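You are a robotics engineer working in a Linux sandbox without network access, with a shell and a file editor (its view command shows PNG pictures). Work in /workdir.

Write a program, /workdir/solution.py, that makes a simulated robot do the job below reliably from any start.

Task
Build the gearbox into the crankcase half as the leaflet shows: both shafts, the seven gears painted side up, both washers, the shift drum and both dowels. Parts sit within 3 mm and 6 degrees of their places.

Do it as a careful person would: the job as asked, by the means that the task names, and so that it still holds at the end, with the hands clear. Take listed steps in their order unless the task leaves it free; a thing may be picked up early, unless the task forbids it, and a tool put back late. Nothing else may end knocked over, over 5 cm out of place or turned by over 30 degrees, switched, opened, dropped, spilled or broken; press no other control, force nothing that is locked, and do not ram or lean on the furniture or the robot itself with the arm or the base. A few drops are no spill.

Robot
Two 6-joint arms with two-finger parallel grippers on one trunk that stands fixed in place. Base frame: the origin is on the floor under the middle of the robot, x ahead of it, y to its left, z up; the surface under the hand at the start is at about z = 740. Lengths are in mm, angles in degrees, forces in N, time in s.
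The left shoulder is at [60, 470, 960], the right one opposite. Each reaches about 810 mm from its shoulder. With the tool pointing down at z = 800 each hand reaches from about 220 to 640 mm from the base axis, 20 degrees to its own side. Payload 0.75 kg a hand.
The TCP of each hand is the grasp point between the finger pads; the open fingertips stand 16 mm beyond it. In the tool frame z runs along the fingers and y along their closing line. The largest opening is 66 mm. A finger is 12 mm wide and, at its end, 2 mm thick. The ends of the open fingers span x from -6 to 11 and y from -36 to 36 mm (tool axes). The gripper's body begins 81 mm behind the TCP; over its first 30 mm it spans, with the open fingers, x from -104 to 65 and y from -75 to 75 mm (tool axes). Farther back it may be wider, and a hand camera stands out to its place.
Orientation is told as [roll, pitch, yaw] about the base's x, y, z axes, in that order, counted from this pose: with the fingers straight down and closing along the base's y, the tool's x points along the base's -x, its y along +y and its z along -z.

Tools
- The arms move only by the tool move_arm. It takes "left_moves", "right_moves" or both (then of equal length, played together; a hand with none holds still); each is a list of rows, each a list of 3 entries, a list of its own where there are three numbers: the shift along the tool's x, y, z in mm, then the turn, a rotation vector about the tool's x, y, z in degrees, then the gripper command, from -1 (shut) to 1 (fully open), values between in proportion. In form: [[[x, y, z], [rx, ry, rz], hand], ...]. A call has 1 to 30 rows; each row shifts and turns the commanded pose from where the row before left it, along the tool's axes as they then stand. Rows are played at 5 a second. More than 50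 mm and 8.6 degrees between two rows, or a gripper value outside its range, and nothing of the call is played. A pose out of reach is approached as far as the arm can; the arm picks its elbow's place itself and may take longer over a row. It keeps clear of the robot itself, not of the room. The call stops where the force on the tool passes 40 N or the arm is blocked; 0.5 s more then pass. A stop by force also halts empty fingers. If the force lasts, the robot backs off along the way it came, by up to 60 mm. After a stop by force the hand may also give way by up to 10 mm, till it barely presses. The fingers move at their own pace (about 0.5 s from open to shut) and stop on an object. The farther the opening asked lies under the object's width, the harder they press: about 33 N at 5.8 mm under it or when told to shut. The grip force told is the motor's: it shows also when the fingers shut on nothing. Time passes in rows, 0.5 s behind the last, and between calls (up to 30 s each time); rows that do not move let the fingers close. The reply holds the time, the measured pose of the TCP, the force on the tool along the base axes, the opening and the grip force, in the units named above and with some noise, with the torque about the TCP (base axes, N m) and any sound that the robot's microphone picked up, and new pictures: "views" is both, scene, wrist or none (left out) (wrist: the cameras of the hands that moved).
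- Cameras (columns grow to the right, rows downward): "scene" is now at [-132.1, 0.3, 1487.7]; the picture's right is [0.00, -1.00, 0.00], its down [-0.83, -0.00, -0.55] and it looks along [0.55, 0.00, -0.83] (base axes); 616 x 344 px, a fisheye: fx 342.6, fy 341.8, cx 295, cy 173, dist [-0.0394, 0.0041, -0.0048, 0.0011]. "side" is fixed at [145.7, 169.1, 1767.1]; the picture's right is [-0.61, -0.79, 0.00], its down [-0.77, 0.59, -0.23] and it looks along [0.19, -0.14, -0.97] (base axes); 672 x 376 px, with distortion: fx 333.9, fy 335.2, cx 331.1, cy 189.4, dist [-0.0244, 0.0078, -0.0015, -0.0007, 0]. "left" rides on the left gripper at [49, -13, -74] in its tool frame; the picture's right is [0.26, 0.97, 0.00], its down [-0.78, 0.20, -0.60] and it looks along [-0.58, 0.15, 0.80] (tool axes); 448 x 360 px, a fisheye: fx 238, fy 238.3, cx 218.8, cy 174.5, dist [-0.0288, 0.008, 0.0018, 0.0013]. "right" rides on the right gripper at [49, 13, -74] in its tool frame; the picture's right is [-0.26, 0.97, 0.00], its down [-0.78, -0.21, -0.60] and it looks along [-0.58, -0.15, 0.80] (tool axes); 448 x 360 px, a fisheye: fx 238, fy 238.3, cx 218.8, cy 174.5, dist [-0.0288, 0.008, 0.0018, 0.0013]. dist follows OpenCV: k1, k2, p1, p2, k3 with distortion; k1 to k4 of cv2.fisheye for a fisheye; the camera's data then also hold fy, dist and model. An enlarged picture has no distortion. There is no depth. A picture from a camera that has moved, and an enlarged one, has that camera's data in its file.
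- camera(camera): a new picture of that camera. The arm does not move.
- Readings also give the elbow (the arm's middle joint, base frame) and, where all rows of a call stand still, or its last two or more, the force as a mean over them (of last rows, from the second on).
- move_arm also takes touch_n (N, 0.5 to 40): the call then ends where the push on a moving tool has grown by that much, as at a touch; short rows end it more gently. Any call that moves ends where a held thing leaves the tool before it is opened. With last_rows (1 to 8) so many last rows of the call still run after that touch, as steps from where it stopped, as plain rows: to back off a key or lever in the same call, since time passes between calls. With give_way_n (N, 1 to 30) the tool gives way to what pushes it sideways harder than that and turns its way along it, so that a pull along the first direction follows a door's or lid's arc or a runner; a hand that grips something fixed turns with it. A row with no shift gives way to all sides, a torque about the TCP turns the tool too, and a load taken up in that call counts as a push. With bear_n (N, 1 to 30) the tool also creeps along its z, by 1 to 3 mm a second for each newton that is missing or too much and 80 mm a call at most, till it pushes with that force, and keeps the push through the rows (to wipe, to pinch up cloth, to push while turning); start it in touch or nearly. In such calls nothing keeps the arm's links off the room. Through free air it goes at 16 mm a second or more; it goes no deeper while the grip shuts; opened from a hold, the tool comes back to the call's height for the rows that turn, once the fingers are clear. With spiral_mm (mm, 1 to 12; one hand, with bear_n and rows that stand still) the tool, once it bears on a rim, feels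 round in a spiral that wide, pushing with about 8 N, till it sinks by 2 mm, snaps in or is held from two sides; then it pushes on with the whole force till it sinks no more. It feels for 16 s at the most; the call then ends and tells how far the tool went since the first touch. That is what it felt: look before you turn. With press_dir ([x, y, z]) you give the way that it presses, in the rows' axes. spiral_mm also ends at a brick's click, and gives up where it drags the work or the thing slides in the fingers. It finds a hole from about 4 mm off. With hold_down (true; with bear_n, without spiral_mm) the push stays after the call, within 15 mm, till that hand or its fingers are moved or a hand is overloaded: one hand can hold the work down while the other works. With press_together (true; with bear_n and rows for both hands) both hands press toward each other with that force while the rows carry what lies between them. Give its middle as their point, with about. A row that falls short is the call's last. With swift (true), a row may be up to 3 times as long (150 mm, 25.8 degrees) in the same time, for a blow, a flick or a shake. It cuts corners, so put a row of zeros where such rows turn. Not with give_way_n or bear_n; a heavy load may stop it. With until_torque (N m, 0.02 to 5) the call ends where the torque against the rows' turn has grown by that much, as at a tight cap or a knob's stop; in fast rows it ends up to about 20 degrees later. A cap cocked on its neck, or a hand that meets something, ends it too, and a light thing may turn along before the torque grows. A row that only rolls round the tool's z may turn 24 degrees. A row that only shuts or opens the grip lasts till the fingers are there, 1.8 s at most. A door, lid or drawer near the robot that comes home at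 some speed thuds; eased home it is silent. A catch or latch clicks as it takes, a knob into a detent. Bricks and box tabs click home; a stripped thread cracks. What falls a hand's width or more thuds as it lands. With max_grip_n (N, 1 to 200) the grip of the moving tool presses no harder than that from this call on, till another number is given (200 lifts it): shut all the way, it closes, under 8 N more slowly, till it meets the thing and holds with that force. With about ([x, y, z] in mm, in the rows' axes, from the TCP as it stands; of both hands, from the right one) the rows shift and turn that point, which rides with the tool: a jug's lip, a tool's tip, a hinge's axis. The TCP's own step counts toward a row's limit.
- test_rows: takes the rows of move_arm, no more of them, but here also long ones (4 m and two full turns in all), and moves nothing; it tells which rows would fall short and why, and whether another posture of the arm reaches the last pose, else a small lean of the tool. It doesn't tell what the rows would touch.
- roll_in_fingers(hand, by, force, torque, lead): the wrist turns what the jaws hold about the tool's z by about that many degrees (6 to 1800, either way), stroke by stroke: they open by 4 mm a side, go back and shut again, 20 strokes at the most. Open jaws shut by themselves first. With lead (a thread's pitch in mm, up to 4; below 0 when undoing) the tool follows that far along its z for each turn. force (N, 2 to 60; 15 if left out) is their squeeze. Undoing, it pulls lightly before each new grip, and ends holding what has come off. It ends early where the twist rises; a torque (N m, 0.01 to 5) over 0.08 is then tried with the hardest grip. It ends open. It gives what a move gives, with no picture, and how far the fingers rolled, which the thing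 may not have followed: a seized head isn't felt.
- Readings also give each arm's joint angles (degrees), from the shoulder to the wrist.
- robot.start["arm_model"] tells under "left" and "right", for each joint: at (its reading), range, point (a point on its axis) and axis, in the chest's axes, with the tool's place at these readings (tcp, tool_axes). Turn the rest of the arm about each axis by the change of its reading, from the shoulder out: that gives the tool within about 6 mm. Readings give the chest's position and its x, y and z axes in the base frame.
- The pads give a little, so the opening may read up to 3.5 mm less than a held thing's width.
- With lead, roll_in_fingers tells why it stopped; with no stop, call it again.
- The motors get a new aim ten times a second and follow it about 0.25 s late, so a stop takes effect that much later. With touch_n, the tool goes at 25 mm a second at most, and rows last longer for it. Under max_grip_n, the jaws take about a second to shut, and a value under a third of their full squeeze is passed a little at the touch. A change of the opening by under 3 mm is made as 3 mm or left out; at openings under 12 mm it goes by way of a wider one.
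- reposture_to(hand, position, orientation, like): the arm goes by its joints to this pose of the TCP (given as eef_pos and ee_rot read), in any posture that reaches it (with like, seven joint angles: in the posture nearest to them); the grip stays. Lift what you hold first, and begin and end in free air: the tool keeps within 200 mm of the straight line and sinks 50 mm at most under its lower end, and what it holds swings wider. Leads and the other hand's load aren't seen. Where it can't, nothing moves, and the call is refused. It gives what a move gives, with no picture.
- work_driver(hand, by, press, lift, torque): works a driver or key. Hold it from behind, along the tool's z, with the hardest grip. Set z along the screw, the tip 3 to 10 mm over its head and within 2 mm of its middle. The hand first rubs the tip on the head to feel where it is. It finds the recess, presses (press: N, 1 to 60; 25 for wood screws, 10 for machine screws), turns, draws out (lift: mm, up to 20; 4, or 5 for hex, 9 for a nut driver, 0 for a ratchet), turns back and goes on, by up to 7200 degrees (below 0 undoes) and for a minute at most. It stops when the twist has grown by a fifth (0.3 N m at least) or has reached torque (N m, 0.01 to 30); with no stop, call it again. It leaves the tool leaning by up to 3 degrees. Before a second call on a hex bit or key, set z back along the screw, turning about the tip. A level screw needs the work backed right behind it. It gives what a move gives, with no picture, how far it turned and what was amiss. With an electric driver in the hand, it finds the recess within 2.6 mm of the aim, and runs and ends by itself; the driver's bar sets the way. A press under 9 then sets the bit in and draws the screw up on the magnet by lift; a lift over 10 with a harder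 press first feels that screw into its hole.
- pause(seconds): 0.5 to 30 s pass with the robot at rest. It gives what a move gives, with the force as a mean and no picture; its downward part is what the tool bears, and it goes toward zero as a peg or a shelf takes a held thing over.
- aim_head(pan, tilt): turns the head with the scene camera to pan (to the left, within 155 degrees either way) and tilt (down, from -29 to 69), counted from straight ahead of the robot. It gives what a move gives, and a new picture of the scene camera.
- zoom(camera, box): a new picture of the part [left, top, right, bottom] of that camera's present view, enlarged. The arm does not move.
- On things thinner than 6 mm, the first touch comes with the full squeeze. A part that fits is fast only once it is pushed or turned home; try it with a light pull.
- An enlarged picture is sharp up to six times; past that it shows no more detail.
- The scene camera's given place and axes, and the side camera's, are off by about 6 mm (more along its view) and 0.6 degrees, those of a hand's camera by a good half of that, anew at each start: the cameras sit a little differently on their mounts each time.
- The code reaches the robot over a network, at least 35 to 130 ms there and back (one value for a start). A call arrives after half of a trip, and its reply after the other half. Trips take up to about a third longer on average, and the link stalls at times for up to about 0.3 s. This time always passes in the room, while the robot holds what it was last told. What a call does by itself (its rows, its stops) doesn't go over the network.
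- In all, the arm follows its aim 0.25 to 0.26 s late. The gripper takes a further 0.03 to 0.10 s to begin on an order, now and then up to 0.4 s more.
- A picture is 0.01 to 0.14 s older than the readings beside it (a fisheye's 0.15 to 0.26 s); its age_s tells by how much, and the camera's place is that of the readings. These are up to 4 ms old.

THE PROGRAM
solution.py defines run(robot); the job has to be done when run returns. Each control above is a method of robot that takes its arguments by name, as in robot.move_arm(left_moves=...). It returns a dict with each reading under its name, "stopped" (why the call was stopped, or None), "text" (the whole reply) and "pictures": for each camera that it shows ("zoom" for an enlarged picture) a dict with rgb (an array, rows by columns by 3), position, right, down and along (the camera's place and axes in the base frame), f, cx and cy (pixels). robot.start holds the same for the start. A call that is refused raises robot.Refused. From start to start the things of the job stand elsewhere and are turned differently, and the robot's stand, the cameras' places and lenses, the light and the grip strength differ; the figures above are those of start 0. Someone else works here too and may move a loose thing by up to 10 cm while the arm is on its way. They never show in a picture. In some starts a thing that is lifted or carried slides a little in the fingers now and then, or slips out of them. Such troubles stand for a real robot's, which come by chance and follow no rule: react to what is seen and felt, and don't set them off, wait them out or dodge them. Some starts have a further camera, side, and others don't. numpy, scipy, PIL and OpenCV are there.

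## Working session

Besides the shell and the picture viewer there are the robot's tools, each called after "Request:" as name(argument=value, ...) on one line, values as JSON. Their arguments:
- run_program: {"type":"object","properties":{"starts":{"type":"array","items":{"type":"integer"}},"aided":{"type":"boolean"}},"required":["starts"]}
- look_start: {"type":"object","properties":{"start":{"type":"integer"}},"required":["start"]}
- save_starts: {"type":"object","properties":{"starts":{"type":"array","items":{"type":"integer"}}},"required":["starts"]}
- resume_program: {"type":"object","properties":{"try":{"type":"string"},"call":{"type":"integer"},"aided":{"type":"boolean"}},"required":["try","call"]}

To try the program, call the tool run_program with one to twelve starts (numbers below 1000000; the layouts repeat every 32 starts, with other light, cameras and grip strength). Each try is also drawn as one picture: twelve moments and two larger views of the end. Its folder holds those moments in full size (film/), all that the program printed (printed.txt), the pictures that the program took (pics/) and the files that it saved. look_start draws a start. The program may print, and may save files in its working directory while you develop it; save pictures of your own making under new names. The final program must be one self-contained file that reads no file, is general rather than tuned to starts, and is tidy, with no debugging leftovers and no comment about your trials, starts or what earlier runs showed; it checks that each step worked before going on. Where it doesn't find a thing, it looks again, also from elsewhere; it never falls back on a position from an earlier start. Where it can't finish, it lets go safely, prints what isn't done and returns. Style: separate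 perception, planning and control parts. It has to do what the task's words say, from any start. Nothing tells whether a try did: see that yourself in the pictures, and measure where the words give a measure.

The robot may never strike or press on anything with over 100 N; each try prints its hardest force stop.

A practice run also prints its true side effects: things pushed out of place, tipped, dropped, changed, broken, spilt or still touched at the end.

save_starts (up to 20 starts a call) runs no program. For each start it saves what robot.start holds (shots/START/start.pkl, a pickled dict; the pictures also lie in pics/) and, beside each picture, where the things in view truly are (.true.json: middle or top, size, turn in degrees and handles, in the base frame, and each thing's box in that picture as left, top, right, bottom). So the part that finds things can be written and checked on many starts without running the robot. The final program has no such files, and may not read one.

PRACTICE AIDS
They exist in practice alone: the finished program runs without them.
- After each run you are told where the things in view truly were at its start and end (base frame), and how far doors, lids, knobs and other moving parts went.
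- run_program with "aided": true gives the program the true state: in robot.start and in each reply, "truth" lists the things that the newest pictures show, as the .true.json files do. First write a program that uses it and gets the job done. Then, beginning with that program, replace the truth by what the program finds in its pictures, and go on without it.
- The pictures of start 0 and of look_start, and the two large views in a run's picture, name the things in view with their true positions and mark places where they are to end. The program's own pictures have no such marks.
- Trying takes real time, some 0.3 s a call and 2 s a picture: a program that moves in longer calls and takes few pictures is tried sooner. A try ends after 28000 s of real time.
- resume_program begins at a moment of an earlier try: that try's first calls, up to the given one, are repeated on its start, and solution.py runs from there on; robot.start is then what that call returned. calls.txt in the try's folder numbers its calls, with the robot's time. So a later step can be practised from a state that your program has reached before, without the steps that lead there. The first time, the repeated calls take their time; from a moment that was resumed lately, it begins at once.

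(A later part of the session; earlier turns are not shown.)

```bash
cd /workdir; cat src/60_job.py
```

```text
# ======================================================================================
# The job: looking round the workplace, and fitting the parts
# ======================================================================================

class Workplace:
    """The arms, the bench and the parts. It moves the arms about and keeps track of the parts."""

    def __init__(self, robot):
        self.robot = robot
        self.arms = {hand: Arm(robot, hand) for hand in SIDES}
        self.parts = gearbox()
        self.working = None
        self.snags = np.zeros((0, 3))
        self.hunches, self.letdowns = [], []
        self.looks = 0
        self.surroundings = self.bench = self.scene = self.scene_balance = None

    def relief(self, *without):
        """The bench with all parts but these, and with the places where the fingers have met something."""
        return self.bench.with_parts([part for part in self.parts if part not in without]).with_points(self.snags)

    def missing(self, shape=None):
        return [part for part in self.parts if part.pose is None and shape in (None, part.shape)]

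    def set_up(self):
        """Finds the crankcase, the leaflet and the parts, and learns where the arms truly are."""
        for arm in self.arms.values():
            arm.anchor()
            arm.follow([PARKED])
        base = self.find_bench()
        for arm in self.arms.values():
            arm.model = ArmModel(arm.hand, base, arm.stated_mount)
        unseen = self.scan_scene(False)
        for arm in self.arms.values():
            self.calibrate(arm)
        self.comb(self.low_places, 6, False, unseen)
        self.comb(self.low_places, 10, True)

    def find_bench(self):
        """Places the scene camera and the fixed things. Returns the base frame in the bench frame."""
        for pan, tilt in ((0, 52), (8, 46), (-8, 58)):
            picture = self.robot.aim_head(pan=pan, tilt=tilt)["pictures"]["scene"]
            base = find_case(View(picture, stated_pose(picture))).pose.inverse()
            self.scene = View(picture, base @ stated_pose(picture))
            zoomed = self.robot.zoom(camera="scene", box=box_round(self.scene, CASE_EDGES.points, 60))
            close = View(zoomed["pictures"]["zoom"], self.scene.pose)
            fit = locate_camera([close], stiffness(10, 10, 15, 0.7, 0.7, 0.7))
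            trace("case", fit.matched, fit.expected, base.inverse().p)
            if fit.share > 0.5:
                self.scene.pose = close.pose = fit.pose
                self.scene_balance = white_balance(close)
                self.scene.blockers = [Relief.of_surroundings(base, None).with_crankcase()]
                self.surroundings = Relief.of_surroundings(base, find_leaflet(self.scene).pose)
                self.bench = self.surroundings.with_crankcase()
                return base
        raise Trouble("the crankcase is not to be seen")

    def calibrate(self, arm):
        self.use(arm)
        for _ in range(12):
            self.travel(arm, survey_posture(arm.model, self.relief(), arm.q))
            view = self.look(arm)
            if len(arm.model.sightings) >= 7:
                arm.balance = arm.balance * white_balance(view)
                return
        raise Trouble(f"the {arm.hand} hand's camera does not find the crankcase")

    def use(self, arm):
        """Parks the arm that has been working, unless it is this one."""
        if self.working not in (None, arm):
            self.travel(self.working, PARKED)
        if arm and arm is not self.working:
            arm.anchor()
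        self.working = arm

    def travel(self, arm, q, part=None, held=None):
        points = gripper_points(arm.width)[::3]
        if part:
            points = np.vstack([points, held.apply(part.shape.hull)])
        postures = route(arm.model, self.relief(part), arm.q, q, points, arm.payload)
        if postures is None:
            raise Trouble("there is no free way")
        arm.follow(postures, pace=15 if part else 45, still=2)

    def look(self, arm, part=None):
        """A picture from the hand's camera. Where the crankcase shows in it, the arm learns from it."""
        view = arm.picture()
        view.blockers = [Fingers(arm.tool, arm.width), *self.parts]
        doubt = arm.model.doubt(arm.q)
        loose = stiffness(20, 20, 20, 5, 5, 5)
        if np.sqrt(np.diag(doubt)[3:]).max() > 0.4:
            fit = search_camera(view, loose)
        else:
            fit = locate_camera([view], np.linalg.inv(doubt))
            guess, view.pose = view.pose, fit.pose
            fit = locate_camera([view], loose, (2, 1.5))
            view.pose = guess
        trace("look", arm.hand, fit.matched, fit.expected, view.pose.change_to(fit.pose))
        if fit.matched > 50 and fit.share > 0.5:
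            arm.model.learn(arm.q, fit)
        view.pose = arm.model.camera(arm.q)
        view.blockers = [Fingers(arm.tool, arm.width), self.bench, *(p for p in self.parts if p is not part)]
        return view

    def close_up(self, arm, view, points):
        points = points[view.framed(points)]
        if len(points) == 0:
            return view
        close = arm.picture(box_round(view, points, 40))
        close.blockers = view.blockers
        return close

    def places(self, wanted):
        """The wanted ones of places all over the mat, at the height of a small part."""
        places = grid(np.arange(*MAT[:2], 10), np.arange(*MAT[2:], 10), [0])
        places[:, 2] = self.bench.height(places) + 12
        return places[wanted(places)]

    def view_of(self, points, frame, distance, slant):
        """An enlarged view that holds the frame, from where a hand's camera sees these points well."""
        self.looks += 1
        options = [(*lookout(arm.model, self.relief(), points, distance, slant, self.looks), arm)
                   for arm in self.arms.values()]
        _, q, arm = min(options, key=lambda option: option[0] + (option[2] is not self.working))
        if q is None:
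            return None
        self.use(arm)
        self.travel(arm, q)
        return self.close_up(arm, self.look(arm), frame)

    def identify(self, views, wanted, tumbled):
        """Gives the missing parts the poses in which these views show them.

        Where parts may have tumbled there is more to mistake for them, so each sighting gets a close look."""
        for shape in (COUNTERSHAFT, MAIN_SHAFT, *GEARS.values(), DRUM, WASHER, DOWEL):
            for sighting in search(views, self.parts, shape, wanted, tumbled)[:4] if self.missing(shape) else []:
                for part in self.missing(shape)[:1]:
                    if tumbled and sighting.merit > least_merit(shape) - 0.13:
                        self.inspect(part, sighting.pose)
                    elif sighting.merit > least_merit(shape):
                        part.pose = sighting.pose
                        trace("found", part.name, part.pose.p, part.pose.axis)

    def inspect(self, part, pose):
        """Takes a close look at a pose that the part may have. What shows there is kept as a hunch."""
        def near(places):
            return norm(places[..., :2] - middle[:2], axis=-1) < 15

        shape, middle = part.shape, pose.apply(part.shape.middle)
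        if sum(near(hunch.pose.apply(shape.middle)) for owner, hunch in self.hunches if owner is part) > 1:
            return
        hull = pose.apply(shape.hull[::3])
        view = self.view_of(hull[hull[:, 2] > middle[2]], middle + (hull - middle) * 1.2 + circle(len(hull)) * 10, 200, 28)
        found = search([view], self.parts, shape, near, True) if view else []
        hunch = found[0] if found else Sighting(pose, 0.0)
        hunch.merit -= 0.1 * sum(near(place) for owner, place in self.letdowns if owner is shape)
        self.hunches.append((part, hunch))
        trace("inspected", part.name, middle, round(hunch.merit, 2), hunch.pose.apply(shape.middle), hunch.pose.axis)
        show(part, view, hunch.pose, balance=self.working.balance) if view else None
        if hunch.merit > least_merit(shape) + 0.05:
            part.pose = hunch.pose

    def open_places(self, places):
        return self.surroundings.height(places, 3) <= MAT_Z

    def low_places(self, places):
        return self.open_places(places) & (self.bench.height(places, -2) < RACK_Z + 2)

    def scan_scene(self, tumbled):
        """Looks for the missing parts with the scene camera. Returns the places that it cannot see."""
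        self.use(None)
        views = []
        for corner in grid([-213, -10], [-360, -141, 79], [MAT_Z]):
            box = box_round(self.scene, corner + grid([0, 205], [0, 219], [0, 50]), 40)
            picture = self.robot.zoom(camera="scene", box=box)["pictures"]["zoom"]
            views.append(View(picture, self.scene.pose, self.scene_balance, [self.bench, *self.parts]))
        self.identify(views, self.low_places, tumbled)
        places = self.places(self.low_places)
        return places[~np.any([view.sees(places - UP * 10) for view in views], 0)]

    def comb(self, wanted, looks, tumbled, places=None):
        """Looks at the wanted places, or just at these of them, with the hands' cameras till no part is missing."""
        places = self.places(wanted) if places is None else places
        for _ in range(looks):
            if not self.missing() or len(places) == 0:
                return
            near = norm(places[:, None, :2] - places[:, :2], axis=2) < 85
            near = near[near.sum(1).argmax()]
            trace("comb", places[near].mean(0), len(places), near.sum())
            view = self.view_of(places[near][::4], places[near].mean(0) + circle(12) * 105, 250, 12)
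            if view:
                self.identify([view], wanted, tumbled)
            places = places[~view.sees(places) if view else ~near]

    def best_hunch(self, part, leniency):
        """The likeliest pose that close looks have given for the part, if it falls short by no more than this."""
        hunches = [hunch for owner, hunch in self.hunches if owner is part]
        best = max(hunches, key=lambda hunch: hunch.merit, default=None)
        return best.pose if best and best.merit > least_merit(part.shape) - leniency else None

    def find_again(self, part):
        """Looks for a part that is not where it was: in the seats near there, round about, and then everywhere."""
        def nearby(places):
            return self.open_places(places) & (norm(places[..., :2] - last_seen[:2], axis=-1) < 125)

        last_seen = CASE_MIDDLE if part.last_seen is None else part.last_seen
        self.hunches = []
        for seat in sorted(open_seats(self.parts, part.shape), key=lambda seat: norm(seat.pose.p - last_seen)):
            if part.pose is None and norm((seat.pose.p - last_seen)[:2]) < 30:
                self.inspect(part, seat.pose)
        self.comb(nearby, 4, True)
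        if part.pose is None and not self.best_hunch(part, 0):
            self.comb(self.low_places, 4, True, self.scan_scene(True))
        if not self.best_hunch(part, 0.05):
            self.comb(self.open_places, 8, True)
        part.pose = part.pose or self.best_hunch(part, 0.2)
        if part.pose is None:
            raise Vanished("it is nowhere to be seen")
        for twin in self.parts:
            if twin.shape is part.shape and not twin.fitted and twin.seat.holds(part.pose):
                part.pose, twin.pose, twin.fitted = twin.pose, part.pose, True
                trace("found seated", twin.name)
                return

    def measure(self, arm, part):
        """Measures a loose part from close by. Tells whether it is there."""
        view = self.look(arm, part)
        first = measure_resting([view], part.shape, settled(self.relief(part), part.shape, part.pose), 12)
        close = self.close_up(arm, view, first.pose.apply(part.shape.hull))
        fit = measure_resting([close], part.shape, first.pose, 1.5)
        trace("measure", part.name, first.matched, first.expected, fit.matched, fit.expected, round(likeness(close, part.shape, fit.pose), 2), fit.pose.p, fit.pose.axis, "moved", fit.pose.p - part.pose.p)
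        show(part, close, fit.pose)
        there = merit(close, part.shape, fit) > 0.38 or fit.share > 0.65 or merit(view, part.shape, first) > 0.52
        if there:
            part.pose = fit.pose
        return there

    def measure_held(self, arm, part, held):
        """The pose in the tool's frame of the part that the arm holds; None if it cannot be made out."""
        shape, part.pose = part.shape, arm.tool @ held
        view = self.look(arm, part)
        tool, guess = arm.tool, arm.tool @ held
        sunk = [guess.raised(-depth) for depth in ((0, 16, 32) if shape.length > 50 else (0,))]
        starts = [start for pose in sunk for start in slid_poses(view, shape, tool, pose, 9, range(-36, 37, 12))]
        rough = measure_held(view, shape, tool, guess, starts).pose
        close = self.close_up(arm, view, np.vstack([guess.apply(shape.hull), rough.apply(shape.hull)]))
        starts = [start for pose in (guess, rough) for start in slid_poses(close, shape, tool, pose, 2.5)]
        fit = measure_held(close, shape, tool, guess, starts)
        if fit.share < 0.7:
            slid = [guess.shifted(tool.R @ shift) for shift in grid([-5, 0, 5], [0], [-5, 0, 5])]
            slid += [guess.raised(-depth) for depth in range(10, 41, 5) if shape.length > 50]
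            starts = [start for pose in slid for start in slid_poses(close, shape, tool, pose, 2.5, range(-24, 25, 12))]
            fit = measure_held(close, shape, tool, guess, [fit.pose, *starts])
        if fit.share > 0.5:
            off_middle = tool.local(fit.pose.along(fit.pose.local(tool.apply(PINCH))[2]))[1]
            arm.model.fingers = arm.model.fingers.shifted([0, 0.6 * off_middle, 0])
        now = arm.tool.inverse() @ fit.pose
        trace("held", part.name, fit.matched, fit.expected, "shift", now.p - held.p, "turn", turn_vector(swing(held.axis, now.axis)), "w", arm.width)
        show(part, close, fit.pose, tool=tool, guess=guess, width=arm.width, balance=arm.balance)
        return now if fit.share > 0.25 else None

    def measure_seated(self, arm, part, seat):
        """Measures a part that was left in this seat. Tells whether it is there."""
        view = self.look(arm, part)
        close = self.close_up(arm, view, seat.pose.apply(part.shape.hull))
        fit = measure_seated([close], part.shape, seat)
        trace("seated", part.name, fit.matched, fit.expected, round(likeness(close, part.shape, fit.pose), 2), fit.pose.p - seat.pose.p, fit.pose.axis)
        show(part, close, fit.pose)
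        part.pose = fit.pose
        return fit.share > 0.25


class Fitter:
    """Takes the parts up and fits them, one after the other."""
    CARRIES, TROUBLES = 16, 8  # the most for one part
    ENTRIES = ((0, False), (0, False), (1.7, False), (-1.7, False), (0, True), (0, True))  # shift of aim, feeling round

    def __init__(self, workplace):
        self.place = workplace
        self.parts = workplace.parts
        self.models = [arm.model for arm in workplace.arms.values()]

    def loose(self):
        return [part for part in self.parts if part.pose is not None and not part.fitted]

    def plan_for(self, part, pose, seat, *without):
        others = [other for other in self.loose() if other not in (part, *without)]
        if any(other.is_over(part.shape, place) for other in others for place in (pose, seat.pose)):
            return None
        return plan_carry(self.models, self.place.relief(part, *without), part.shape, pose, seat)

    def neighbours(self, part):
        """The loose parts near this one or near its seat, the nearest first."""
        def gap(other):
            return min(norm((other.middle - place)[:2]) for place in (part.middle, part.seat.pose.p)) - other.shape.length / 2

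        return sorted((other for other in self.loose() if other is not part and gap(other) < 100), key=gap)

    def plan(self, part):
        """The next carry towards fitting this part, and what it moves: the part, or one that is in the way.

        Of two like parts, the handier one is taken."""
        twins = [twin for twin in self.loose() if twin.shape is part.shape]
        options = [(twin, pose) for twin in twins for pose in like_poses(part.shape, twin.pose)]
        plans = [(self.plan_for(twin, pose, part.seat), twin, pose) for twin, pose in options]
        carry, twin, pose = min(plans, key=lambda plan: cost_of(plan[0]))
        twin.pose = part.pose
        part.pose = pose
        if carry is None or carry.take.cost + carry.take.grasp.cost > 2.5:
            for other in self.neighbours(part)[:3]:
                gain = min(cost_of(carry), 99) - cost_of(self.plan_for(part, part.pose, part.seat, other))
                clearing = gain > 2 and plan_clearing(self.models, self.place.relief(other), other, part.middle, gain - 1)
                if clearing:
                    trace("plan clearing", other.name, round(gain, 1), round(clearing.cost, 1), clearing.seat.pose.p)
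                    return other, clearing
        if carry is None and len(self.place.snags):
            self.place.snags = self.place.snags[:0]
            return self.plan(part)
        if carry is None:
            self.place.letdowns.append((part.shape, part.middle))
            part.last_seen, part.pose = part.middle, None
            raise Trouble("there is no way to take it")
        trace("plan", part.name, carry.take.model.hand, round(carry.take.cost, 1), round(carry.leave.cost, 1), "lean", round(angle_between(carry.take.tool.axis, -UP)), round(angle_between(carry.leave.tool.axis, -UP)), carry.take.grasp.grip.height, carry.take.grasp.roll, "" if carry.seat is part.seat else ("via", carry.seat.pose.p))
        return part, carry

    def approach(self, arm, part, stance):
        """Brings the open hand over the part and measures it there. Returns the stance that suits it then."""
        arm.opening = OPEN
        for _ in range(3):
            over = stance.tool.raised(height_over_pinch(part.pose, stance.grasp) + HOVER)
            self.place.travel(arm, arm.model.joints(over))
            if not self.place.measure(arm, part):
                self.place.letdowns.append((part.shape, part.middle))
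                raise Lost("it is not where it was seen")
            planned = stance.tool
            stance = pick_stance(arm.model, self.place.relief(part), part.pose, stance.grasp, planned)
            if stance is None:
                raise Trouble("it cannot be taken as planned")
            if norm(planned.change_to(stance.tool)[3:]) < 15:
                break
        return stance

    def take(self, arm, part, stance):
        """Grips the part and draws it out of what it stands in. Returns the grasp that came of it."""
        stance = self.approach(arm, part, stance)
        aim, grasp, top = stance.tool, stance.grasp, height_over_pinch(part.pose, stance.grasp)
        arm.opening = stance.opening
        arm.settle(aim.raised(top + 16), PINCH, 1.8, 6)
        if top > 12:
            arm.go_straight(aim.raised(10))
        arm.settle(aim.raised(6), PINCH, 0.9, 4)
        if grasp.grip.ledge is not None:
            left = arm.slide(aim.raised(-4), PINCH, 2.5, 6.5, 0.9) - 4
            arm.ease()
        else:
            left = arm.slide(aim, PINCH, 4, 6, 0.9)
        trace("at part", round(left, 1), arm.miss(aim, PINCH), arm.force)
        if left > 4:
            tips = gripper_points(stance.opening)
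            self.place.snags = np.vstack([self.place.snags, arm.tool.apply(tips[tips[:, 2] > FINGERTIP - 1])])
            raise Lost("the fingers met something on their way down")
        arm.grip(0)
        trace("gripped", arm.width, arm.miss(aim, PINCH), arm.force)
        if not -4 < arm.width - grasp.grip.width < 1.5:
            arm.grip(stance.opening)
            self.place.letdowns.append((part.shape, part.middle))
            raise Lost("the fingers did not close on it")
        arm.held_width, arm.payload = arm.width, part.shape.weight
        self.place.snags, self.place.letdowns = self.place.snags[:0], []
        height = grasp.held.local(PINCH)[2]
        free = [0, 1, 0] if abs(grasp.held.axis[1]) > 0.5 else [1, 0, 1]
        middle, axis = arm.tool.local(part.pose.along(height)), unit(part.pose.axis @ arm.tool.R * free)
        held = Pose(middle * [1, 0, 1] - axis * height, swing(grasp.held.axis, axis) @ grasp.held.R)
        sunk = self.place.relief(part).height(part.pose.p) - part.pose.p[2]
        if sunk > 5 and part.pose.axis[2] > 0.95:
            arm.slide(arm.tool.raised(sunk + 1), held.p, 6, 22, 1.5, 0.5)
        return Grasp(part.shape, grasp.grip, held)

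    def bring(self, arm, part, grasp, stance, seat):
        """Carries the part over the seat and measures how it sits in the fingers.

        Returns the stance that suits that."""
        relief, final = self.place.relief(part), seat is part.seat
        if seat.carrier:
            top = seat.carrier.pose.along(seat.carrier.shape.length)
            seat = Seat(Pose((*top[:2], seat.pose.p[2])), seat.mouth, seat.carrier)
        for attempt in range(3):
            hover = 22 + 8 * (part.shape.length > 50) + 12 * (attempt == 2)
            over = stance.tool.raised(seat.mouth - (stance.tool @ grasp.held).p[2] + hover)
            self.place.travel(arm, arm.model.joints(over), part, grasp.held)
            matters = seat.depth or (part.shape.slender and seat.pose.axis[2] > 0.5)
            held = self.place.measure_held(arm, part, grasp.held) if matters else grasp.held
            if held is None:
                continue
            grasp.held = held
            planned, stance = stance.tool, seat_stance(arm.model, relief, seat, grasp, stance.tool)
            if stance is None:
                raise Misheld("it sits badly in the fingers")
            trace("replanned", round(stance.cost, 1), planned.change_to(stance.tool))
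            if norm(planned.change_to(stance.tool)[3:]) < 8 or attempt == 2:
                return stance
        if final:
            raise Misheld("it cannot be made out in the fingers")
        return stance

    def insert(self, arm, part, stance, seat, shift, feel):
        """Lowers the part into its seat. If it does not go in at once, it may feel for the way.

        The aim is shifted along the tool's x, the way in which the camera is least sure of the part."""
        aim, held = stance.tool.shifted(unit(stance.tool.R[:, 0] * [1, 1, 0]) * shift), stance.grasp.held
        foot, depth = held.p, seat.mouth - (aim @ held).p[2]
        arm.settle(aim.raised(depth + 11), foot, 2.0, 5)
        if seat.depth == 0:
            arm.settle(aim.raised(5), foot, 3, 3)
            arm.slide(aim.raised(-2), foot, 2.5, 7, 0.9, 1.5)
        else:
            entered = arm.enter(aim.raised(depth), foot, 0.9 if seat.carrier else 0.5)
            trace("entered", 0 if entered else 9, arm.miss(aim.raised(depth), foot), arm.force)
            if not entered and feel:
                arm.feel_in(3, 6)
                now = self.place.measure_held(arm, part, held)
                if now and angle_between(now.axis, held.axis) < 8:
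                    aim, foot = aim.shifted(aim.R @ (foot - now.p)), now.p
                    miss = arm.miss(aim.raised(depth), foot)
                    entered = miss[2] > 2.5 and norm(miss[:2]) < 5
            if not entered:
                raise Trouble("it does not find its way in")
            left = arm.slide(aim, foot, 12 if seat.carrier else 4, 11, 2 if seat.carrier else 1, 0.7)
            trace("down", round(left, 1), arm.miss(aim, foot), arm.force)
            if left > max(3.5, depth - 8):
                raise Trouble("it does not go in")
        if arm.force[2] + arm.payload > 4:
            arm.ease()

    def let_go(self, arm, part, stance, seat):
        """Opens the hand, draws it off, and looks whether the part has stayed in its seat."""
        arm.grip(stance.opening)
        part.pose = seat.pose
        top = max(seat.mouth, seat.pose.apply(part.shape.hull)[:, 2].max())
        arm.rise(top - arm.tool.apply(PINCH)[2] + 25)
        arm.grip(OPEN)
        if seat is not part.seat:
            return
        if not self.place.measure_seated(arm, part, seat):
            raise Lost("it is not in its seat")
        part.fitted = part.pose.p[2] < seat.pose.p[2] + 3

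    def deliver(self, arm, part, grasp, stance, seat):
        """Leaves the part that the arm holds in a seat."""
        for attempt, entry in enumerate(self.ENTRIES, 1):
            try:
                stance = self.bring(arm, part, grasp, stance, seat)
                self.insert(arm, part, stance, seat, *entry)
                break
            except Trouble as trouble:
                trace("TROUBLE holding", trouble)
                if arm.held_width is not None:
                    arm.rise(15)
                if arm.held_width is None or attempt == len(self.ENTRIES) or isinstance(trouble, Misheld):
                    raise
        self.let_go(arm, part, stance, seat)

    def set_aside(self, arm, part, grasp):
        """Puts the part that the arm holds down in a free place, to be taken anew."""
        relief = self.place.relief(part)
        for tilt in (0, 90):
            seats = spare_seats(relief, part.shape, tilt)
            options = [(seat_stance(arm.model, relief, seat, grasp), seat) for seat in seats]
            stance, seat = min(options, key=lambda option: cost_of(option[0]), default=(None, None))
            if stance:
                self.deliver(arm, part, grasp, stance, seat)
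                return

    def carry(self, part, plan):
        """Carries out a plan. If it goes wrong, the hand is taken away empty, and a lost part is looked for."""
        arm = self.place.arms[plan.take.model.hand]
        try:
            self.place.use(arm)
            grasp = self.take(arm, part, plan.take)
            try:
                self.deliver(arm, part, grasp, plan.leave, plan.seat)
            finally:
                if arm.held_width is not None:
                    self.set_aside(arm, part, grasp)
        except Trouble as trouble:
            if isinstance(trouble, (Lost, Halted)) or arm.held_width is not None:
                part.last_seen, part.pose = arm.tool.apply(PINCH), None
            self.withdraw(arm)
            raise

    def withdraw(self, arm):
        """Takes the hand up and away after a step that failed."""
        if arm.opening == 0:
            arm.grip(min(OPEN, arm.width + 8))
        arm.rise(max(20, TRAVEL_Z + FINGERTIP - arm.tool.p[2]))
        arm.grip(OPEN)

    def install(self, part):
        """Tries till the part is seen in its seat. Tells whether it is."""
        troubles = 0
        for _ in range(self.CARRIES):
            try:
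                for lost in self.place.missing():
                    if lost is part or lost.last_seen is not None:
                        self.place.find_again(lost)
                if not part.fitted:
                    self.carry(*self.plan(part))
            except Trouble as trouble:
                print(f"{part.name}: {trouble}")
                trace("TROUBLE", part.name, trouble)
                troubles += trouble.tries
            if part.fitted or troubles >= self.TROUBLES:
                break
        return part.fitted


def main(robot):
    workplace = Workplace(robot)
    try:
        workplace.set_up()
        fitter = Fitter(workplace)
        for part in workplace.parts:
            if not fitter.install(part):
                break
        workplace.use(None)
    except Trouble as trouble:
        print(f"Stopped: {trouble}")
    undone = [part.name for part in workplace.parts if not part.fitted]
    print("Not fitted: " + ", ".join(undone) if undone else "The gearbox is built.")
```

```bash
cd /workdir; cat src/00_head.py src/22_parts.py src/24_bench.py
```

```text
"""Builds the gearbox into the crankcase half, in the order of the leaflet.

The file has six parts: geometry, models, perception, planning, control and the job itself.
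Lengths are in mm and angles in degrees. Unless a name says otherwise, places are given in the
bench frame: its origin lies under the main shaft's bearing, z is the height above the floor,
and the countershaft's bearing lies towards -y.
"""
import math
from dataclasses import dataclass, replace
from functools import lru_cache
from itertools import product

import cv2
import numpy as np
from scipy.ndimage import gaussian_filter1d
from scipy.spatial import ConvexHull
from scipy.spatial.transform import Rotation

@dataclass(frozen=True)
class Colour:
    """A range of hues (degrees), of saturations (per cent) and of brightness (0 to 255)."""
    hue: tuple = (0, 360)
    saturation: tuple = (0, 100)
    brightness: tuple = (0, 1000)

    def shows(self, hsv):
        hue, saturation, brightness = np.moveaxis(hsv, -1, 0)
        return (((hue - self.hue[0]) % 360 <= self.hue[1] - self.hue[0])
                & (saturation * 100 >= self.saturation[0]) & (saturation * 100 <= self.saturation[1])
                & (brightness >= self.brightness[0]) & (brightness <= self.brightness[1]))


WHITE = Colour(saturation=(0, 18), brightness=(160, 1000))
STEEL = (Colour(saturation=(0, 10)), Colour((-20, 70), (0, 33)))
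DARK_STEEL = (Colour(saturation=(0, 12), brightness=(0, 135)), Colour((-20, 70), (0, 33), (0, 135)))
STEEL_WEIGHT = 7.0e-5  # N a cubic mm


@dataclass(frozen=True)
class Grip:
    """A place to pinch a part: the height on it, its width there, and how bad the place is.

    For a thin rim, the fingertips are first set down on what lies at the height `ledge`.
    gaps are the openings to try on the way there, on each side."""
    height: float
    width: float
    cost: float = 0.0
    ledge: float = None
    gaps: tuple = (7, 3.5)


class Shape:
    """A turned part. In its own frame z runs along the axis, up from the end that goes in first.

    profile: (z, outer radius) pairs. rings: (z, radius, contrast outwards, side) of the circles
    that show on it, where side is 1 or -1 if only the half towards or away from the eye is sharp.
    flanks: (z from, z to, radius, contrast) of the stretches whose outline shows.
    marks: (z, radius) of circles on it that have one of its colours.
    details: (pixels a mm, rings), the finer rings that show in their stead from that scale on.
    texture: edges, such as those of teeth, that tell what it is but not just where it is.
    band: (z, radius, colour) of a painted ring that tells one end from the other.
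    aspects: (elevation, shape) pairs; the part looks like that shape to an eye under that elevation."""

    def __init__(self, profile, bore, rings, flanks, grips, marks, colours, details=(np.inf, ()), texture=None,
                 band=None, aspects=()):
        self.texture, self.band, self.aspects = texture, band, aspects
        self.heights, self.radii = np.array(profile, float).T
        self.detail_scale, self.details = details
        self.bore, self.rings, self.flanks, self.grips, self.colours = bore, rings, flanks, grips, colours
        self.marks = np.vstack([circle(12) * radius + UP * z for z, radius in marks])
        self.length, self.radius = self.heights[-1], self.radii.max()
        self.middle = UP * self.length / 2
        self.slender = bool(self.length > 2 * self.radius)
        self.skin = self.surface(1.0)
        self.hull = self.surface(4.0)
        radii = np.interp(np.arange(0.25, self.length, 0.5), self.heights, self.radii)
        self.weight = np.pi * (radii**2 - bore**2).sum() * 0.5 * STEEL_WEIGHT

    def surface(self, spacing):
        outline = [(0, 0), *zip(self.heights, self.radii), (self.length, 0)]
        points = []
        for a, b in zip(outline, outline[1:]):
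            for z, radius in np.linspace(a, b, int(math.dist(a, b) / spacing) + 2):
                points.append(circle(int(2 * np.pi * radius / spacing) + 1) * radius + UP * z)
        return np.vstack(points)

    def contains(self, points, margin):
        z, radius = points[..., 2], np.hypot(points[..., 0], points[..., 1])
        return ((z > -margin) & (z < self.length + margin) & (radius > self.bore - margin)
                & (radius < np.interp(z, self.heights, self.radii) + margin))

    def hides(self, points, eye, margin):
        """Which points this part keeps from the eye; all in the part's own frame."""
        rays, size = unit(eye - points), math.hypot(self.radius, self.length / 2) + 2
        nearest = ((self.middle - points) * rays).sum(1)
        close = norm(points + rays * nearest[:, None] - self.middle, axis=1) < size
        steps = nearest[close, None] + np.arange(-size, size, 0.8)
        inside = self.contains(points[close, None] + rays[close, None] * steps[..., None], margin)
        close[close] = (inside & (steps > 0.5)).any(1)
        return close

    def aspect(self, eye):
        """The part as it looks from this place in its own frame."""
        elevation = 90 - angle_between(eye - self.middle, UP)
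        return next((shape for limit, shape in self.aspects if elevation < limit), self)

    def edges(self, eye, scale=0.0):
        """The edges that show from this place in the part's own frame."""
        if self.aspect(eye) is not self:
            return self.aspect(eye).edges(eye, scale)
        towards, distance = unit(eye * [1, 1, 0] + [1e-9, 0, 0]), max(math.hypot(*eye[:2]), 1e-6)
        pieces = []
        for z, radius, contrast, side in self.rings if scale < self.detail_scale else self.details:
            ring = Edges.ring((0, 0, z), radius, contrast, int(24 + 1.5 * radius))
            facing = unit((eye - ring.points) * [1, 1, 0])
            pieces.append(ring[side * (ring.across * facing).sum(1) > -0.1])
        for low, high, radius, contrast in self.flanks:
            if distance > 1.5 * radius:
                for sign in (1, -1):
                    out = about_z(sign * math.acos(radius / distance) / RAD) @ towards
                    pieces.append(Edges.line(out * radius + UP * low, out * radius + UP * high, out,
                                             contrast, int((high - low) / 2) + 2))
        return self.showing(Edges.join(pieces), eye)

    def showing(self, edges, eye):
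        end_on = np.abs((edges.tangents * unit(eye - edges.points)).sum(1)) > 0.93
        return edges[~end_on & ~self.hides(edges.points, eye, -0.35)]

    def features(self, eye, scale=0.0):
        """The edges and the texture that show from this place."""
        edges, texture = self.edges(eye, scale), self.aspect(eye).texture
        if texture:
            facing = np.abs((texture.across * unit(eye - texture.points)).sum(1)) < 0.75
            edges = Edges.join([edges, self.showing(texture[facing], eye)])
        return edges

    def marks_seen(self, eye):
        return self.marks[~self.hides(self.marks, eye, -0.35)]

    def band_seen(self, eye):
        points = circle(24) * self.band[1] + UP * self.band[0]
        return points[~self.hides(points, eye, -0.35)]

    def end_for_end(self, pose):
        return pose @ Pose(UP * self.length, about_y(180))

    def halo(self, eye):
        """Points a little outside the outline that the part has from this place."""
        edges = self.edges(eye)
        points = edges.points + edges.across * 2.5
        if self.texture and not self.slender:
            points = circle(24) * (self.radius + 2.5) + self.middle
        return points[~self.hides(points + unit(points - eye) * 200, eye, 1.0)]


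def gear(diameter, paint, colour):
    """paint is the hub's red, green and blue; the white gear's hub has no painted ring round it."""
    tips, paint = diameter / 2, np.array(paint, float)
    profile = [(0, tips), (11.9, tips), (12, 11.6), (14.5, 11.6), (15, 11.1)]
    hub = [(14.5, 11.6, ANY_CONTRAST, -1), (12, 11.6, ANY_CONTRAST, 1)]
    if colour is WHITE:
        rings = [(15, 8.78, BRIGHTER, 1), (15, 11.6, -BRIGHTER, 0), (12, 8.78, BRIGHTER, -1)]
        details = [*hub, (15, 11.1, ANY_CONTRAST, 1), (15, 9.3, ANY_CONTRAST, -1), (14.5, 8.78, BRIGHTER, 1)]
    else:
        tinge = unit(paint - paint.mean())
        rings = [(14.7, 8.9, (unit(paint), tinge), 1), (12, 14.6, -tinge, 0), (12, 8.78, (unit(paint), tinge), -1)]
        details = rings + hub + [(12, tips - 3.4, ANY_CONTRAST, 0)] * (tips > 20.7)
    grips = [Grip(8, diameter), Grip(12, diameter, 2.0)] + [Grip(13, 23.2, 3.0, 12, (3,))] * (tips > 16)
    out = circle(int(diameter))
    teeth = Edges.join([Edges(out * radius + UP * z, tangents, np.cross(UP, out), ANY_CONTRAST)
                        for z, radius, tangents in [(0, tips - 1.5, out), (11.9, tips - 1.5, out), (6, tips, out * 0 + UP)]])
    back = Shape(profile, 8.78, [(0, 8.78, ANY_CONTRAST, 0), (14.5, 8.78, ANY_CONTRAST, -1)], [], grips,
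                 [(0, 9.8), (0, tips - 3.7), (6, tips)], STEEL, texture=teeth)
    faces = [(0, tips - 1, ANY_CONTRAST, 0), (11.9, tips - 1, ANY_CONTRAST, 0), (14.7, 11.4, ANY_CONTRAST, 0)]
    edge_on = Shape(profile, 8.78, faces, [(1, 11, tips - 0.4, ANY_CONTRAST), (12, 15, 11.6, ANY_CONTRAST)], grips,
                    [(3, tips), (9, tips)], STEEL, texture=teeth, band=(13.5, 11.6, colour))
    return Shape(profile, 8.78, rings, [], grips, [(15, 10.2)], (colour,), (5.0, details), teeth,
                 aspects=[(-13, back), (13, edge_on)])


def dowel():
    """From the side it shows as a bar with lengthwise shading."""
    profile, flanks = [(0, 4.5), (0.5, 4.95), (19.5, 4.95), (20, 4.5)], [(1, 19, 4.95, ANY_CONTRAST)]
    grips = [Grip(17, 9.9), Grip(20.5, 9.9, 2.0)]
    shading = Edges.join([Edges.line(out * 4.95, out * 4.95 + UP * 20, np.cross(UP, out), ANY_CONTRAST, 5)
                          for out in circle(16)])
    side = Shape(profile, 3.95, [(0.2, 4.8, ANY_CONTRAST, 0), (19.8, 4.8, ANY_CONTRAST, 0)], flanks, grips,
                 [(16, 4.95), (10, 4.95), (4, 4.95)], STEEL, texture=shading)
    rings = [(20, 3.95, BRIGHTER, 0), (20, 4.95, BLUER_OR_DARKER, 0), (0.5, 4.95, ANY_CONTRAST, 1)]
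    details = [(20, 3.95, ANY_CONTRAST, 0), (20, 4.45, ANY_CONTRAST, 0), (19.45, 4.95, ANY_CONTRAST, 1),
               (0.55, 4.95, ANY_CONTRAST, 1)]
    return Shape(profile, 3.95, rings, flanks, grips, [(20, 4.2)], STEEL, (5.0, details), aspects=[(27, side)])


def shaft(profile, rings, flanks, grips, marks, band):
    """From the side, the whole length of it has to be of steel, and its painted band has to show."""
    heights = np.arange(4, profile[-1][0], 9)
    whole = list(zip(heights, np.interp(heights, *np.transpose(profile))))
    side = Shape(profile, 0, [(z, radius, ANY_CONTRAST, 1) for z, radius, *_ in rings], flanks, grips, whole, STEEL,
                 band=band)
    return Shape(profile, 0, rings, flanks, grips, marks, STEEL, aspects=[(25, side)])


def drum():
    """From the side its two unequal spigots count double, for they tell one end from the other."""
    profile = [(0, 5), (1, 6), (13.9, 6), (14, 16.5), (15, 17.5), (73, 17.5), (74, 16.5), (74.1, 9), (90, 9), (91, 8)]
    rings = [(91, 8.3, ANY_CONTRAST, 0), (73.5, 17.2, ANY_CONTRAST, 0), (14.5, 17.3, ANY_CONTRAST, 1)]
    details = [(91, 7.95, ANY_CONTRAST, 0), (90, 8.95, ANY_CONTRAST, 0), (74, 16.45, ANY_CONTRAST, 0),
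               (73, 17.45, ANY_CONTRAST, 0), (74.1, 9, ANY_CONTRAST, 1), (15, 17.45, BLUER_OR_BRIGHTER, 1)]
    flanks = [(16, 72, 17.45, BLUER_OR_BRIGHTER), (76, 89, 8.95, ANY_CONTRAST), (1, 13, 6, BLUER_OR_BRIGHTER)]
    grips = [Grip(57, 35), Grip(44, 35, 0.2), Grip(82, 18, 4.0)]
    marks = [(20, 17.5), (36, 17.5), (52, 17.5), (68, 17.5), (74.1, 13), (84, 9), (91, 5)]
    ends = [(z, radius, ANY_CONTRAST, 1) for z, radius in [(0.5, 5.6), (14.5, 17.2), (73.5, 17.2), (90.5, 8.6)]]
    side = Shape(profile, 0, ends, flanks + flanks[1:], grips, marks + [(6, 6), (79, 9)], DARK_STEEL)
    return Shape(profile, 0, rings, flanks, grips, marks, DARK_STEEL, (2.8, details), aspects=[(25, side)])


BRASS = np.array([(0.57, 0.42, -0.71), (0.25, 0.22, 0.12)])
BLUER_OR_BRIGHTER = unit(np.array([(-0.6, 0.1, 0.9), (1, 1, 1)]))
BLUER_OR_DARKER = unit(np.array([(-0.9, -0.2, 0.6), (-1, -0.9, -0.7)]))
GEARS = {"red": gear(56, (190, 40, 30), Colour((-15, 13), (38, 100))),
         "yellow": gear(49, (215, 185, 30), Colour((41, 70), (48, 100))),
         "green": gear(42, (35, 135, 50), Colour((95, 160), (28, 100))),
         "blue": gear(36, (45, 100, 205), Colour((205, 235), (44, 100), (110, 1000))),
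         "white": gear(27, (200, 200, 200), WHITE),
         "orange": gear(34, (215, 115, 30), Colour((14, 40), (50, 100), (120, 1000))),
         "purple": gear(41, (120, 55, 160), Colour((255, 315), (25, 100)))}
MAIN_SHAFT = shaft(
    [(0, 6), (1.5, 7.5), (15.9, 7.5), (16, 12), (30, 12), (30.1, 10.3), (33, 10.3), (33.1, 8.5),
     (87, 8.5), (89, 7.5), (116.5, 7.5), (118, 6)],
    [(118, 5.95, ANY_CONTRAST, 1), (116.4, 7.55, ANY_CONTRAST, 0), (112, 7.6, BRIGHTER, 1),
     (100, 7.65, -BRIGHTER, 1), (1.5, 7.5, ANY_CONTRAST, 1)],
    [(36, 85, 8.45, ANY_CONTRAST), (91, 116, 7.6, ANY_CONTRAST), (2, 15, 7.5, ANY_CONTRAST)],
    [Grip(47, 17), Grip(62, 17, 0.2), Grip(78, 17, 0.4)],
    [(118, 3), (106, 7.5), (94, 7.5)], (106, 7.6, Colour(saturation=(0, 20), brightness=(130, 1000))))
COUNTERSHAFT = shaft(
    [(0, 6), (1.5, 7.5), (15.9, 7.5), (16, 12.5), (18, 12.5), (18.1, 8.5), (87, 8.5), (89, 7.5),
     (100.5, 7.5), (102, 6)],
    [(102, 5.95, ANY_CONTRAST, 1), (100.4, 7.55, ANY_CONTRAST, -1), (99.5, 7.6, -BRIGHTER, 1),
     (92, 7.65, BRIGHTER, 1), (18, 12.3, ANY_CONTRAST, 0), (1.5, 7.5, ANY_CONTRAST, 1)],
    [(21, 85, 8.45, ANY_CONTRAST), (91, 99, 7.6, ANY_CONTRAST), (2, 15, 7.5, ANY_CONTRAST)],
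    [Grip(45, 17), Grip(60, 17, 0.2), Grip(76, 17, 0.4)],
    [(102, 3), (96, 7.5), (18, 10.5)], (96, 7.6, Colour(brightness=(0, 62))))
WASHER = Shape(
    [(0, 13.65), (2, 13.65)], 9.15,
    [(0.2, 13.65, -BRASS, 1), (1.9, 13.65, -BRASS, -1), (1.9, 9.15, BRASS, 1), (0.2, 9.15, BRASS, -1)],
    [], [Grip(1, 27.3, ledge=0)], [(2, 11.4)], (Colour((36, 70), (8, 70)), Colour(saturation=(0, 25), brightness=(160, 1000))))
DOWEL = dowel()
DRUM = drum()


@dataclass
class Seat:
    """Where a part rests. On its way down it meets the seat with its origin at the height `mouth`.

    Gears and washers go over the part `carrier`."""
    pose: Pose
    mouth: float
    carrier: object = None

    @property
    def depth(self):
        return self.mouth - self.pose.p[2]

    def holds(self, pose):
        return norm(pose.p - self.pose.p) < 3 and angle_between(pose.axis, self.pose.axis) < 5


class Part:
    """A part of the gearbox, where it belongs and where it was last seen."""

    def __init__(self, name, shape, place, height, mouth, carrier=None):
        self.name, self.shape = name, shape
        self.seat = Seat(Pose((*place, height)), mouth, carrier)
        self.pose = self.last_seen = None
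        self.fitted = False

    @property
    def middle(self):
        return self.pose.apply(self.shape.middle)

    def hides(self, points, eye):
        if self.pose is None:
            return np.zeros(len(points), bool)
        return self.shape.hides(self.pose.local(points), self.pose.local(eye), 1.0)

    def is_over(self, shape, pose):
        """Whether it is in the way of a part that goes straight up from this pose, or down into it."""
        hull = self.pose.local(pose.apply(shape.hull))
        return any(self.shape.contains(hull + self.pose.R[2] * rise, -1.5).any() for rise in range(6, 40, 6))


def gearbox():
    """All parts in the order of the leaflet."""
    foot = BEARING_Z - 15.6
    main = Part("main shaft", MAIN_SHAFT, MAIN_BEARING, foot, BEARING_Z)
    counter = Part("countershaft", COUNTERSHAFT, COUNTER_BEARING, foot, BEARING_Z)

    def threaded(name, shape, shaft, height):
        return Part(name, shape, shaft.seat.pose.p[:2], foot + height, foot + shaft.shape.length, shaft)

    stacks = [(counter, 18.1, ("red", "yellow", "green", "blue")), (main, 33.2, ("white", "orange", "purple"))]
    return [main, counter,
            *(threaded(f"{colour} gear", GEARS[colour], shaft, lowest + 15.25 * k)
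              for shaft, lowest, colours in stacks for k, colour in enumerate(colours)),
            threaded("main shaft's washer", WASHER, main, 79),
            threaded("countershaft's washer", WASHER, counter, 79),
            Part("shift drum", DRUM, DRUM_BEARING, BEARING_Z - 14, BEARING_Z),
            Part("left dowel", DOWEL, DOWEL_BOSSES[0], RIM_Z - 8, RIM_Z),
            Part("right dowel", DOWEL, DOWEL_BOSSES[1], RIM_Z - 8, RIM_Z)]


OPEN = 66.0
FINGERTIP = 16.3
PINCH = np.array([2.5, 0.0, 11.0])


class Block:
    """A convex piece of the gripper between two rectangles, each (z, x from, x to, y from, y to)."""

    def __init__(self, near, far, spacing):
        near, far = np.array(near, float), np.array(far, float)
        corners = [(x, y, r[0]) for r in (near, far) for x in r[1:3] for y in r[3:5]]
        self.planes = np.unique(ConvexHull(corners).equations.round(6), axis=0)
        points, layers = [], np.linspace(near, far, int(abs(far[0] - near[0]) / spacing) + 2)
        for k, (z, *sides) in enumerate(layers):
            xs, ys = (np.linspace(a, b, int((b - a) / spacing) + 2) for a, b in (sides[:2], sides[2:]))
            layer = grid(xs, ys, [z])
            rim = np.isin(layer[:, 0], sides[:2]) | np.isin(layer[:, 1], sides[2:])
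            points.append(layer[rim | (k == 0)])
        self.points = np.vstack(points)

    def hides(self, points, eye, margin):
        start = points @ self.planes[:, :3].T + self.planes[:, 3] - margin
        end = self.planes[:, :3] @ eye + self.planes[:, 3] - margin
        crossing = start / (start - end + 1e-12)
        enter = np.where(start > 0, np.where(end > 0, 2, crossing), 0).max(1)
        leave = np.where((start <= 0) & (end > 0), crossing, 1).min(1)
        return enter < leave


FINGER = [Block((FINGERTIP, -3.3, 8.3, 0.6, 2.2), (-5, -11, 12.5, 1.8, 11.3), 2.0),
          Block((-5, -11, 12.5, 1.8, 11.3), (-42, -27, 21, 4, 27), 4.0),
          Block((-44, -29, 28, 4, 30), (-81, -29, 28, 4, 32), 8.0)]
HOUSING = [Block((-81, -32, 32, -75, 75), (-115, -32, 32, -75, 75), 9.0),
           Block((-72, 35, 65, -28, 28), (-111, 30, 65, -28, 28), 9.0),
           Block((-85, -104, -55, -25, 25), (-140, -104, -30, -25, 25), 9.0),
           Block((-115, -40, 40, -40, 40), (-230, -40, 40, -40, 40), 14.0)]
FINGER_POINTS = np.vstack([block.points for block in FINGER])
HOUSING_POINTS = np.vstack([block.points for block in HOUSING])


@lru_cache(200)
def gripper_points(width, closing_to=OPEN):
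    """Points all over the gripper at this opening, and on its fingertips as they close (tool frame)."""
    finger = np.vstack([FINGER_POINTS + [0, width / 2, 0],
                        *(FINGER[0].points[::2] + [0, y, 0] for y in np.arange(closing_to / 2, width / 2, 2.5))])
    return np.vstack([finger, finger * [1, -1, 1], HOUSING_POINTS])


@dataclass
class Fingers:
    """The fingers, as something that stands in the camera's way."""
    tool: Pose
    width: float

    def hides(self, points, eye):
        hidden = np.zeros(len(points), bool)
        for sign in (1, -1):
            local, seen_from = (self.tool.local(p) * [1, sign, 1] - [0, self.width / 2, 0] for p in (points, eye))
            for block in FINGER:
                hidden |= block.hides(local, seen_from, 0.0)
        return hidden


FURNITURE = [  # x from, x to, y from, y to, top
    (-85, 86, -128, 143, BOARD_Z),  # the board under the crankcase
    (-43, 113, -257, -161, RACK_Z),  # the shafts' rack
    (-91, -59, -257, -161, 750.4),  # the dowels' rack
    (-158, -110, -186.6, -181, 747), (-158, -110, -236.6, -231, 747)]  # the washers' rails
WIRING = [
    (-24, 205, -900, -300, 753), (10, 195, -900, -328, 790),  # the wiring board and what is on it
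    (-175, -70, -900, -352, 753), (-70, -35, -900, -368, 753),  # its leads
    (222, 420, -900, -352, 1000)]  # its card
SHAFT_HOLES = [Seat(Pose((85.0, -188.8, 744)), RACK_Z), Seat(Pose((35.0, -238.8, 744)), RACK_Z)]
RACK_HOLES = {MAIN_SHAFT: SHAFT_HOLES, COUNTERSHAFT: SHAFT_HOLES, DRUM: [Seat(Pose((-15.1, -188.8, 746)), RACK_Z)]}
MAT = (-213, 240, -400, 298)  # the part of it that is searched
CASE_FLOOR_Z = 780.0
LEAFLET_WIDTH, LEAFLET_DEPTH = 420.0, 195.0
LEAFLET_SLOPE = np.array([134.0, 0.0, 265.0])  # from the sheet's foot to its top
PLATFORM = (-400, 182, -720, 720, 835)  # the robot's own, in the base frame


class Relief:
    """The height of everything over the bench, on a grid."""
    STEP = 1.25
    CORNER = np.array([-480.0, -900.0])
    CELLS = (760, 1280)
    MARGINS = (0, 1.5, 3, 6, 10, 18)

    def __init__(self, heights=None):
        self.heights = np.full(self.CELLS, MAT_Z, np.float32) if heights is None else heights
        self.grown = {0: self.heights}

    @classmethod
    def of_surroundings(cls, base, leaflet):
        """What has to be left alone. base is the robot's base frame, and leaflet the middle of the sheet's foot."""
        relief = cls()
        for *sides, top in WIRING:
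            relief.fill(rectangle(*sides), top)
        relief.fill(base.apply(rectangle(*PLATFORM[:4])), PLATFORM[4])
        for x in np.arange(-2, LEAFLET_DEPTH, 3) if leaflet else []:
            top = MAT_Z + LEAFLET_SLOPE[2] * min(1, (x + 7) / LEAFLET_SLOPE[0])
            relief.fill(leaflet.apply(rectangle(x, x + 4, -LEAFLET_WIDTH / 2 - 3, LEAFLET_WIDTH / 2 + 3)), top)
        return relief

    def with_crankcase(self):
        relief = Relief(self.heights.copy())
        for *sides, top in FURNITURE:
            relief.fill(rectangle(*sides), top)
        rim = np.column_stack([RIM, np.zeros(len(RIM))])
        outward = np.cross(UP, unit(np.roll(rim, -1, 0) - np.roll(rim, 1, 0)))
        relief.fill(rim + outward * RIM_WIDTH, RIM_Z)
        relief.fill(rim, CASE_FLOOR_Z)
        for centres, radius, top in [(LUGS, 6.3, RIM_Z), (DOWEL_BOSSES, 10, RIM_Z), ([BIG_BEARING], 32, 785)]:
            for centre in centres:
                relief.fill(circle(24) * radius + (*centre, 0), top)
        return relief

    def fill(self, corners, top):
        cells = (corners[:, :2] - self.CORNER) / self.STEP
        cv2.fillPoly(self.heights, [np.round(cells[:, ::-1] * 16).astype(np.int32)], float(top), shift=4)
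        self.grown = {0: self.heights}

    def cells(self, points):
        index = np.round((points[..., :2] - self.CORNER) / self.STEP).astype(int)
        return tuple(np.clip(index[..., k], 0, self.CELLS[k] - 1) for k in (0, 1))

    def with_points(self, points):
        heights = self.heights.copy()
        np.maximum.at(heights, self.cells(points), points[:, 2])
        return Relief(heights)

    def with_parts(self, parts):
        skins = [part.pose.apply(part.shape.skin) for part in parts if part.pose is not None]
        return self.with_points(np.vstack([np.zeros((0, 3)), *skins]))

    def widened(self, margin):
        """The greatest height within the margin of each cell; the least if the margin is below 0."""
        if margin not in self.grown:
            disc = cv2.getStructuringElement(cv2.MORPH_ELLIPSE, (2 * round(abs(margin) / self.STEP) + 1,) * 2)
            self.grown[margin] = (cv2.dilate if margin > 0 else cv2.erode)(self.heights, disc)
        return self.grown[margin]

    def height(self, points, margin=0):
        return self.widened(margin)[self.cells(points)]

    def clearance(self, points, wariness):
        """The widest margin that all these points keep; -1 if one of them touches.

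        wariness is the share of the margin that each point has to keep downwards as well."""
        kept, cells = -1, self.cells(points)
        for margin in self.MARGINS:
            if (points[:, 2] - wariness * margin < self.widened(margin)[cells] - 0.3).any():
                break
            kept = margin
        return kept

    def hides(self, points, eye):
        march = points[:, None] + unit(eye - points)[:, None] * np.arange(4.0, 100.0, 3.0)[:, None]
        return (march[..., 2] < self.height(march) - 2).any(1)


def rectangle(x_from, x_to, y_from, y_to):
    return np.array([(x_from, y_from, 0), (x_to, y_from, 0), (x_to, y_to, 0), (x_from, y_to, 0)], float)


RESTING_GROUND = Relief().with_crankcase()
```

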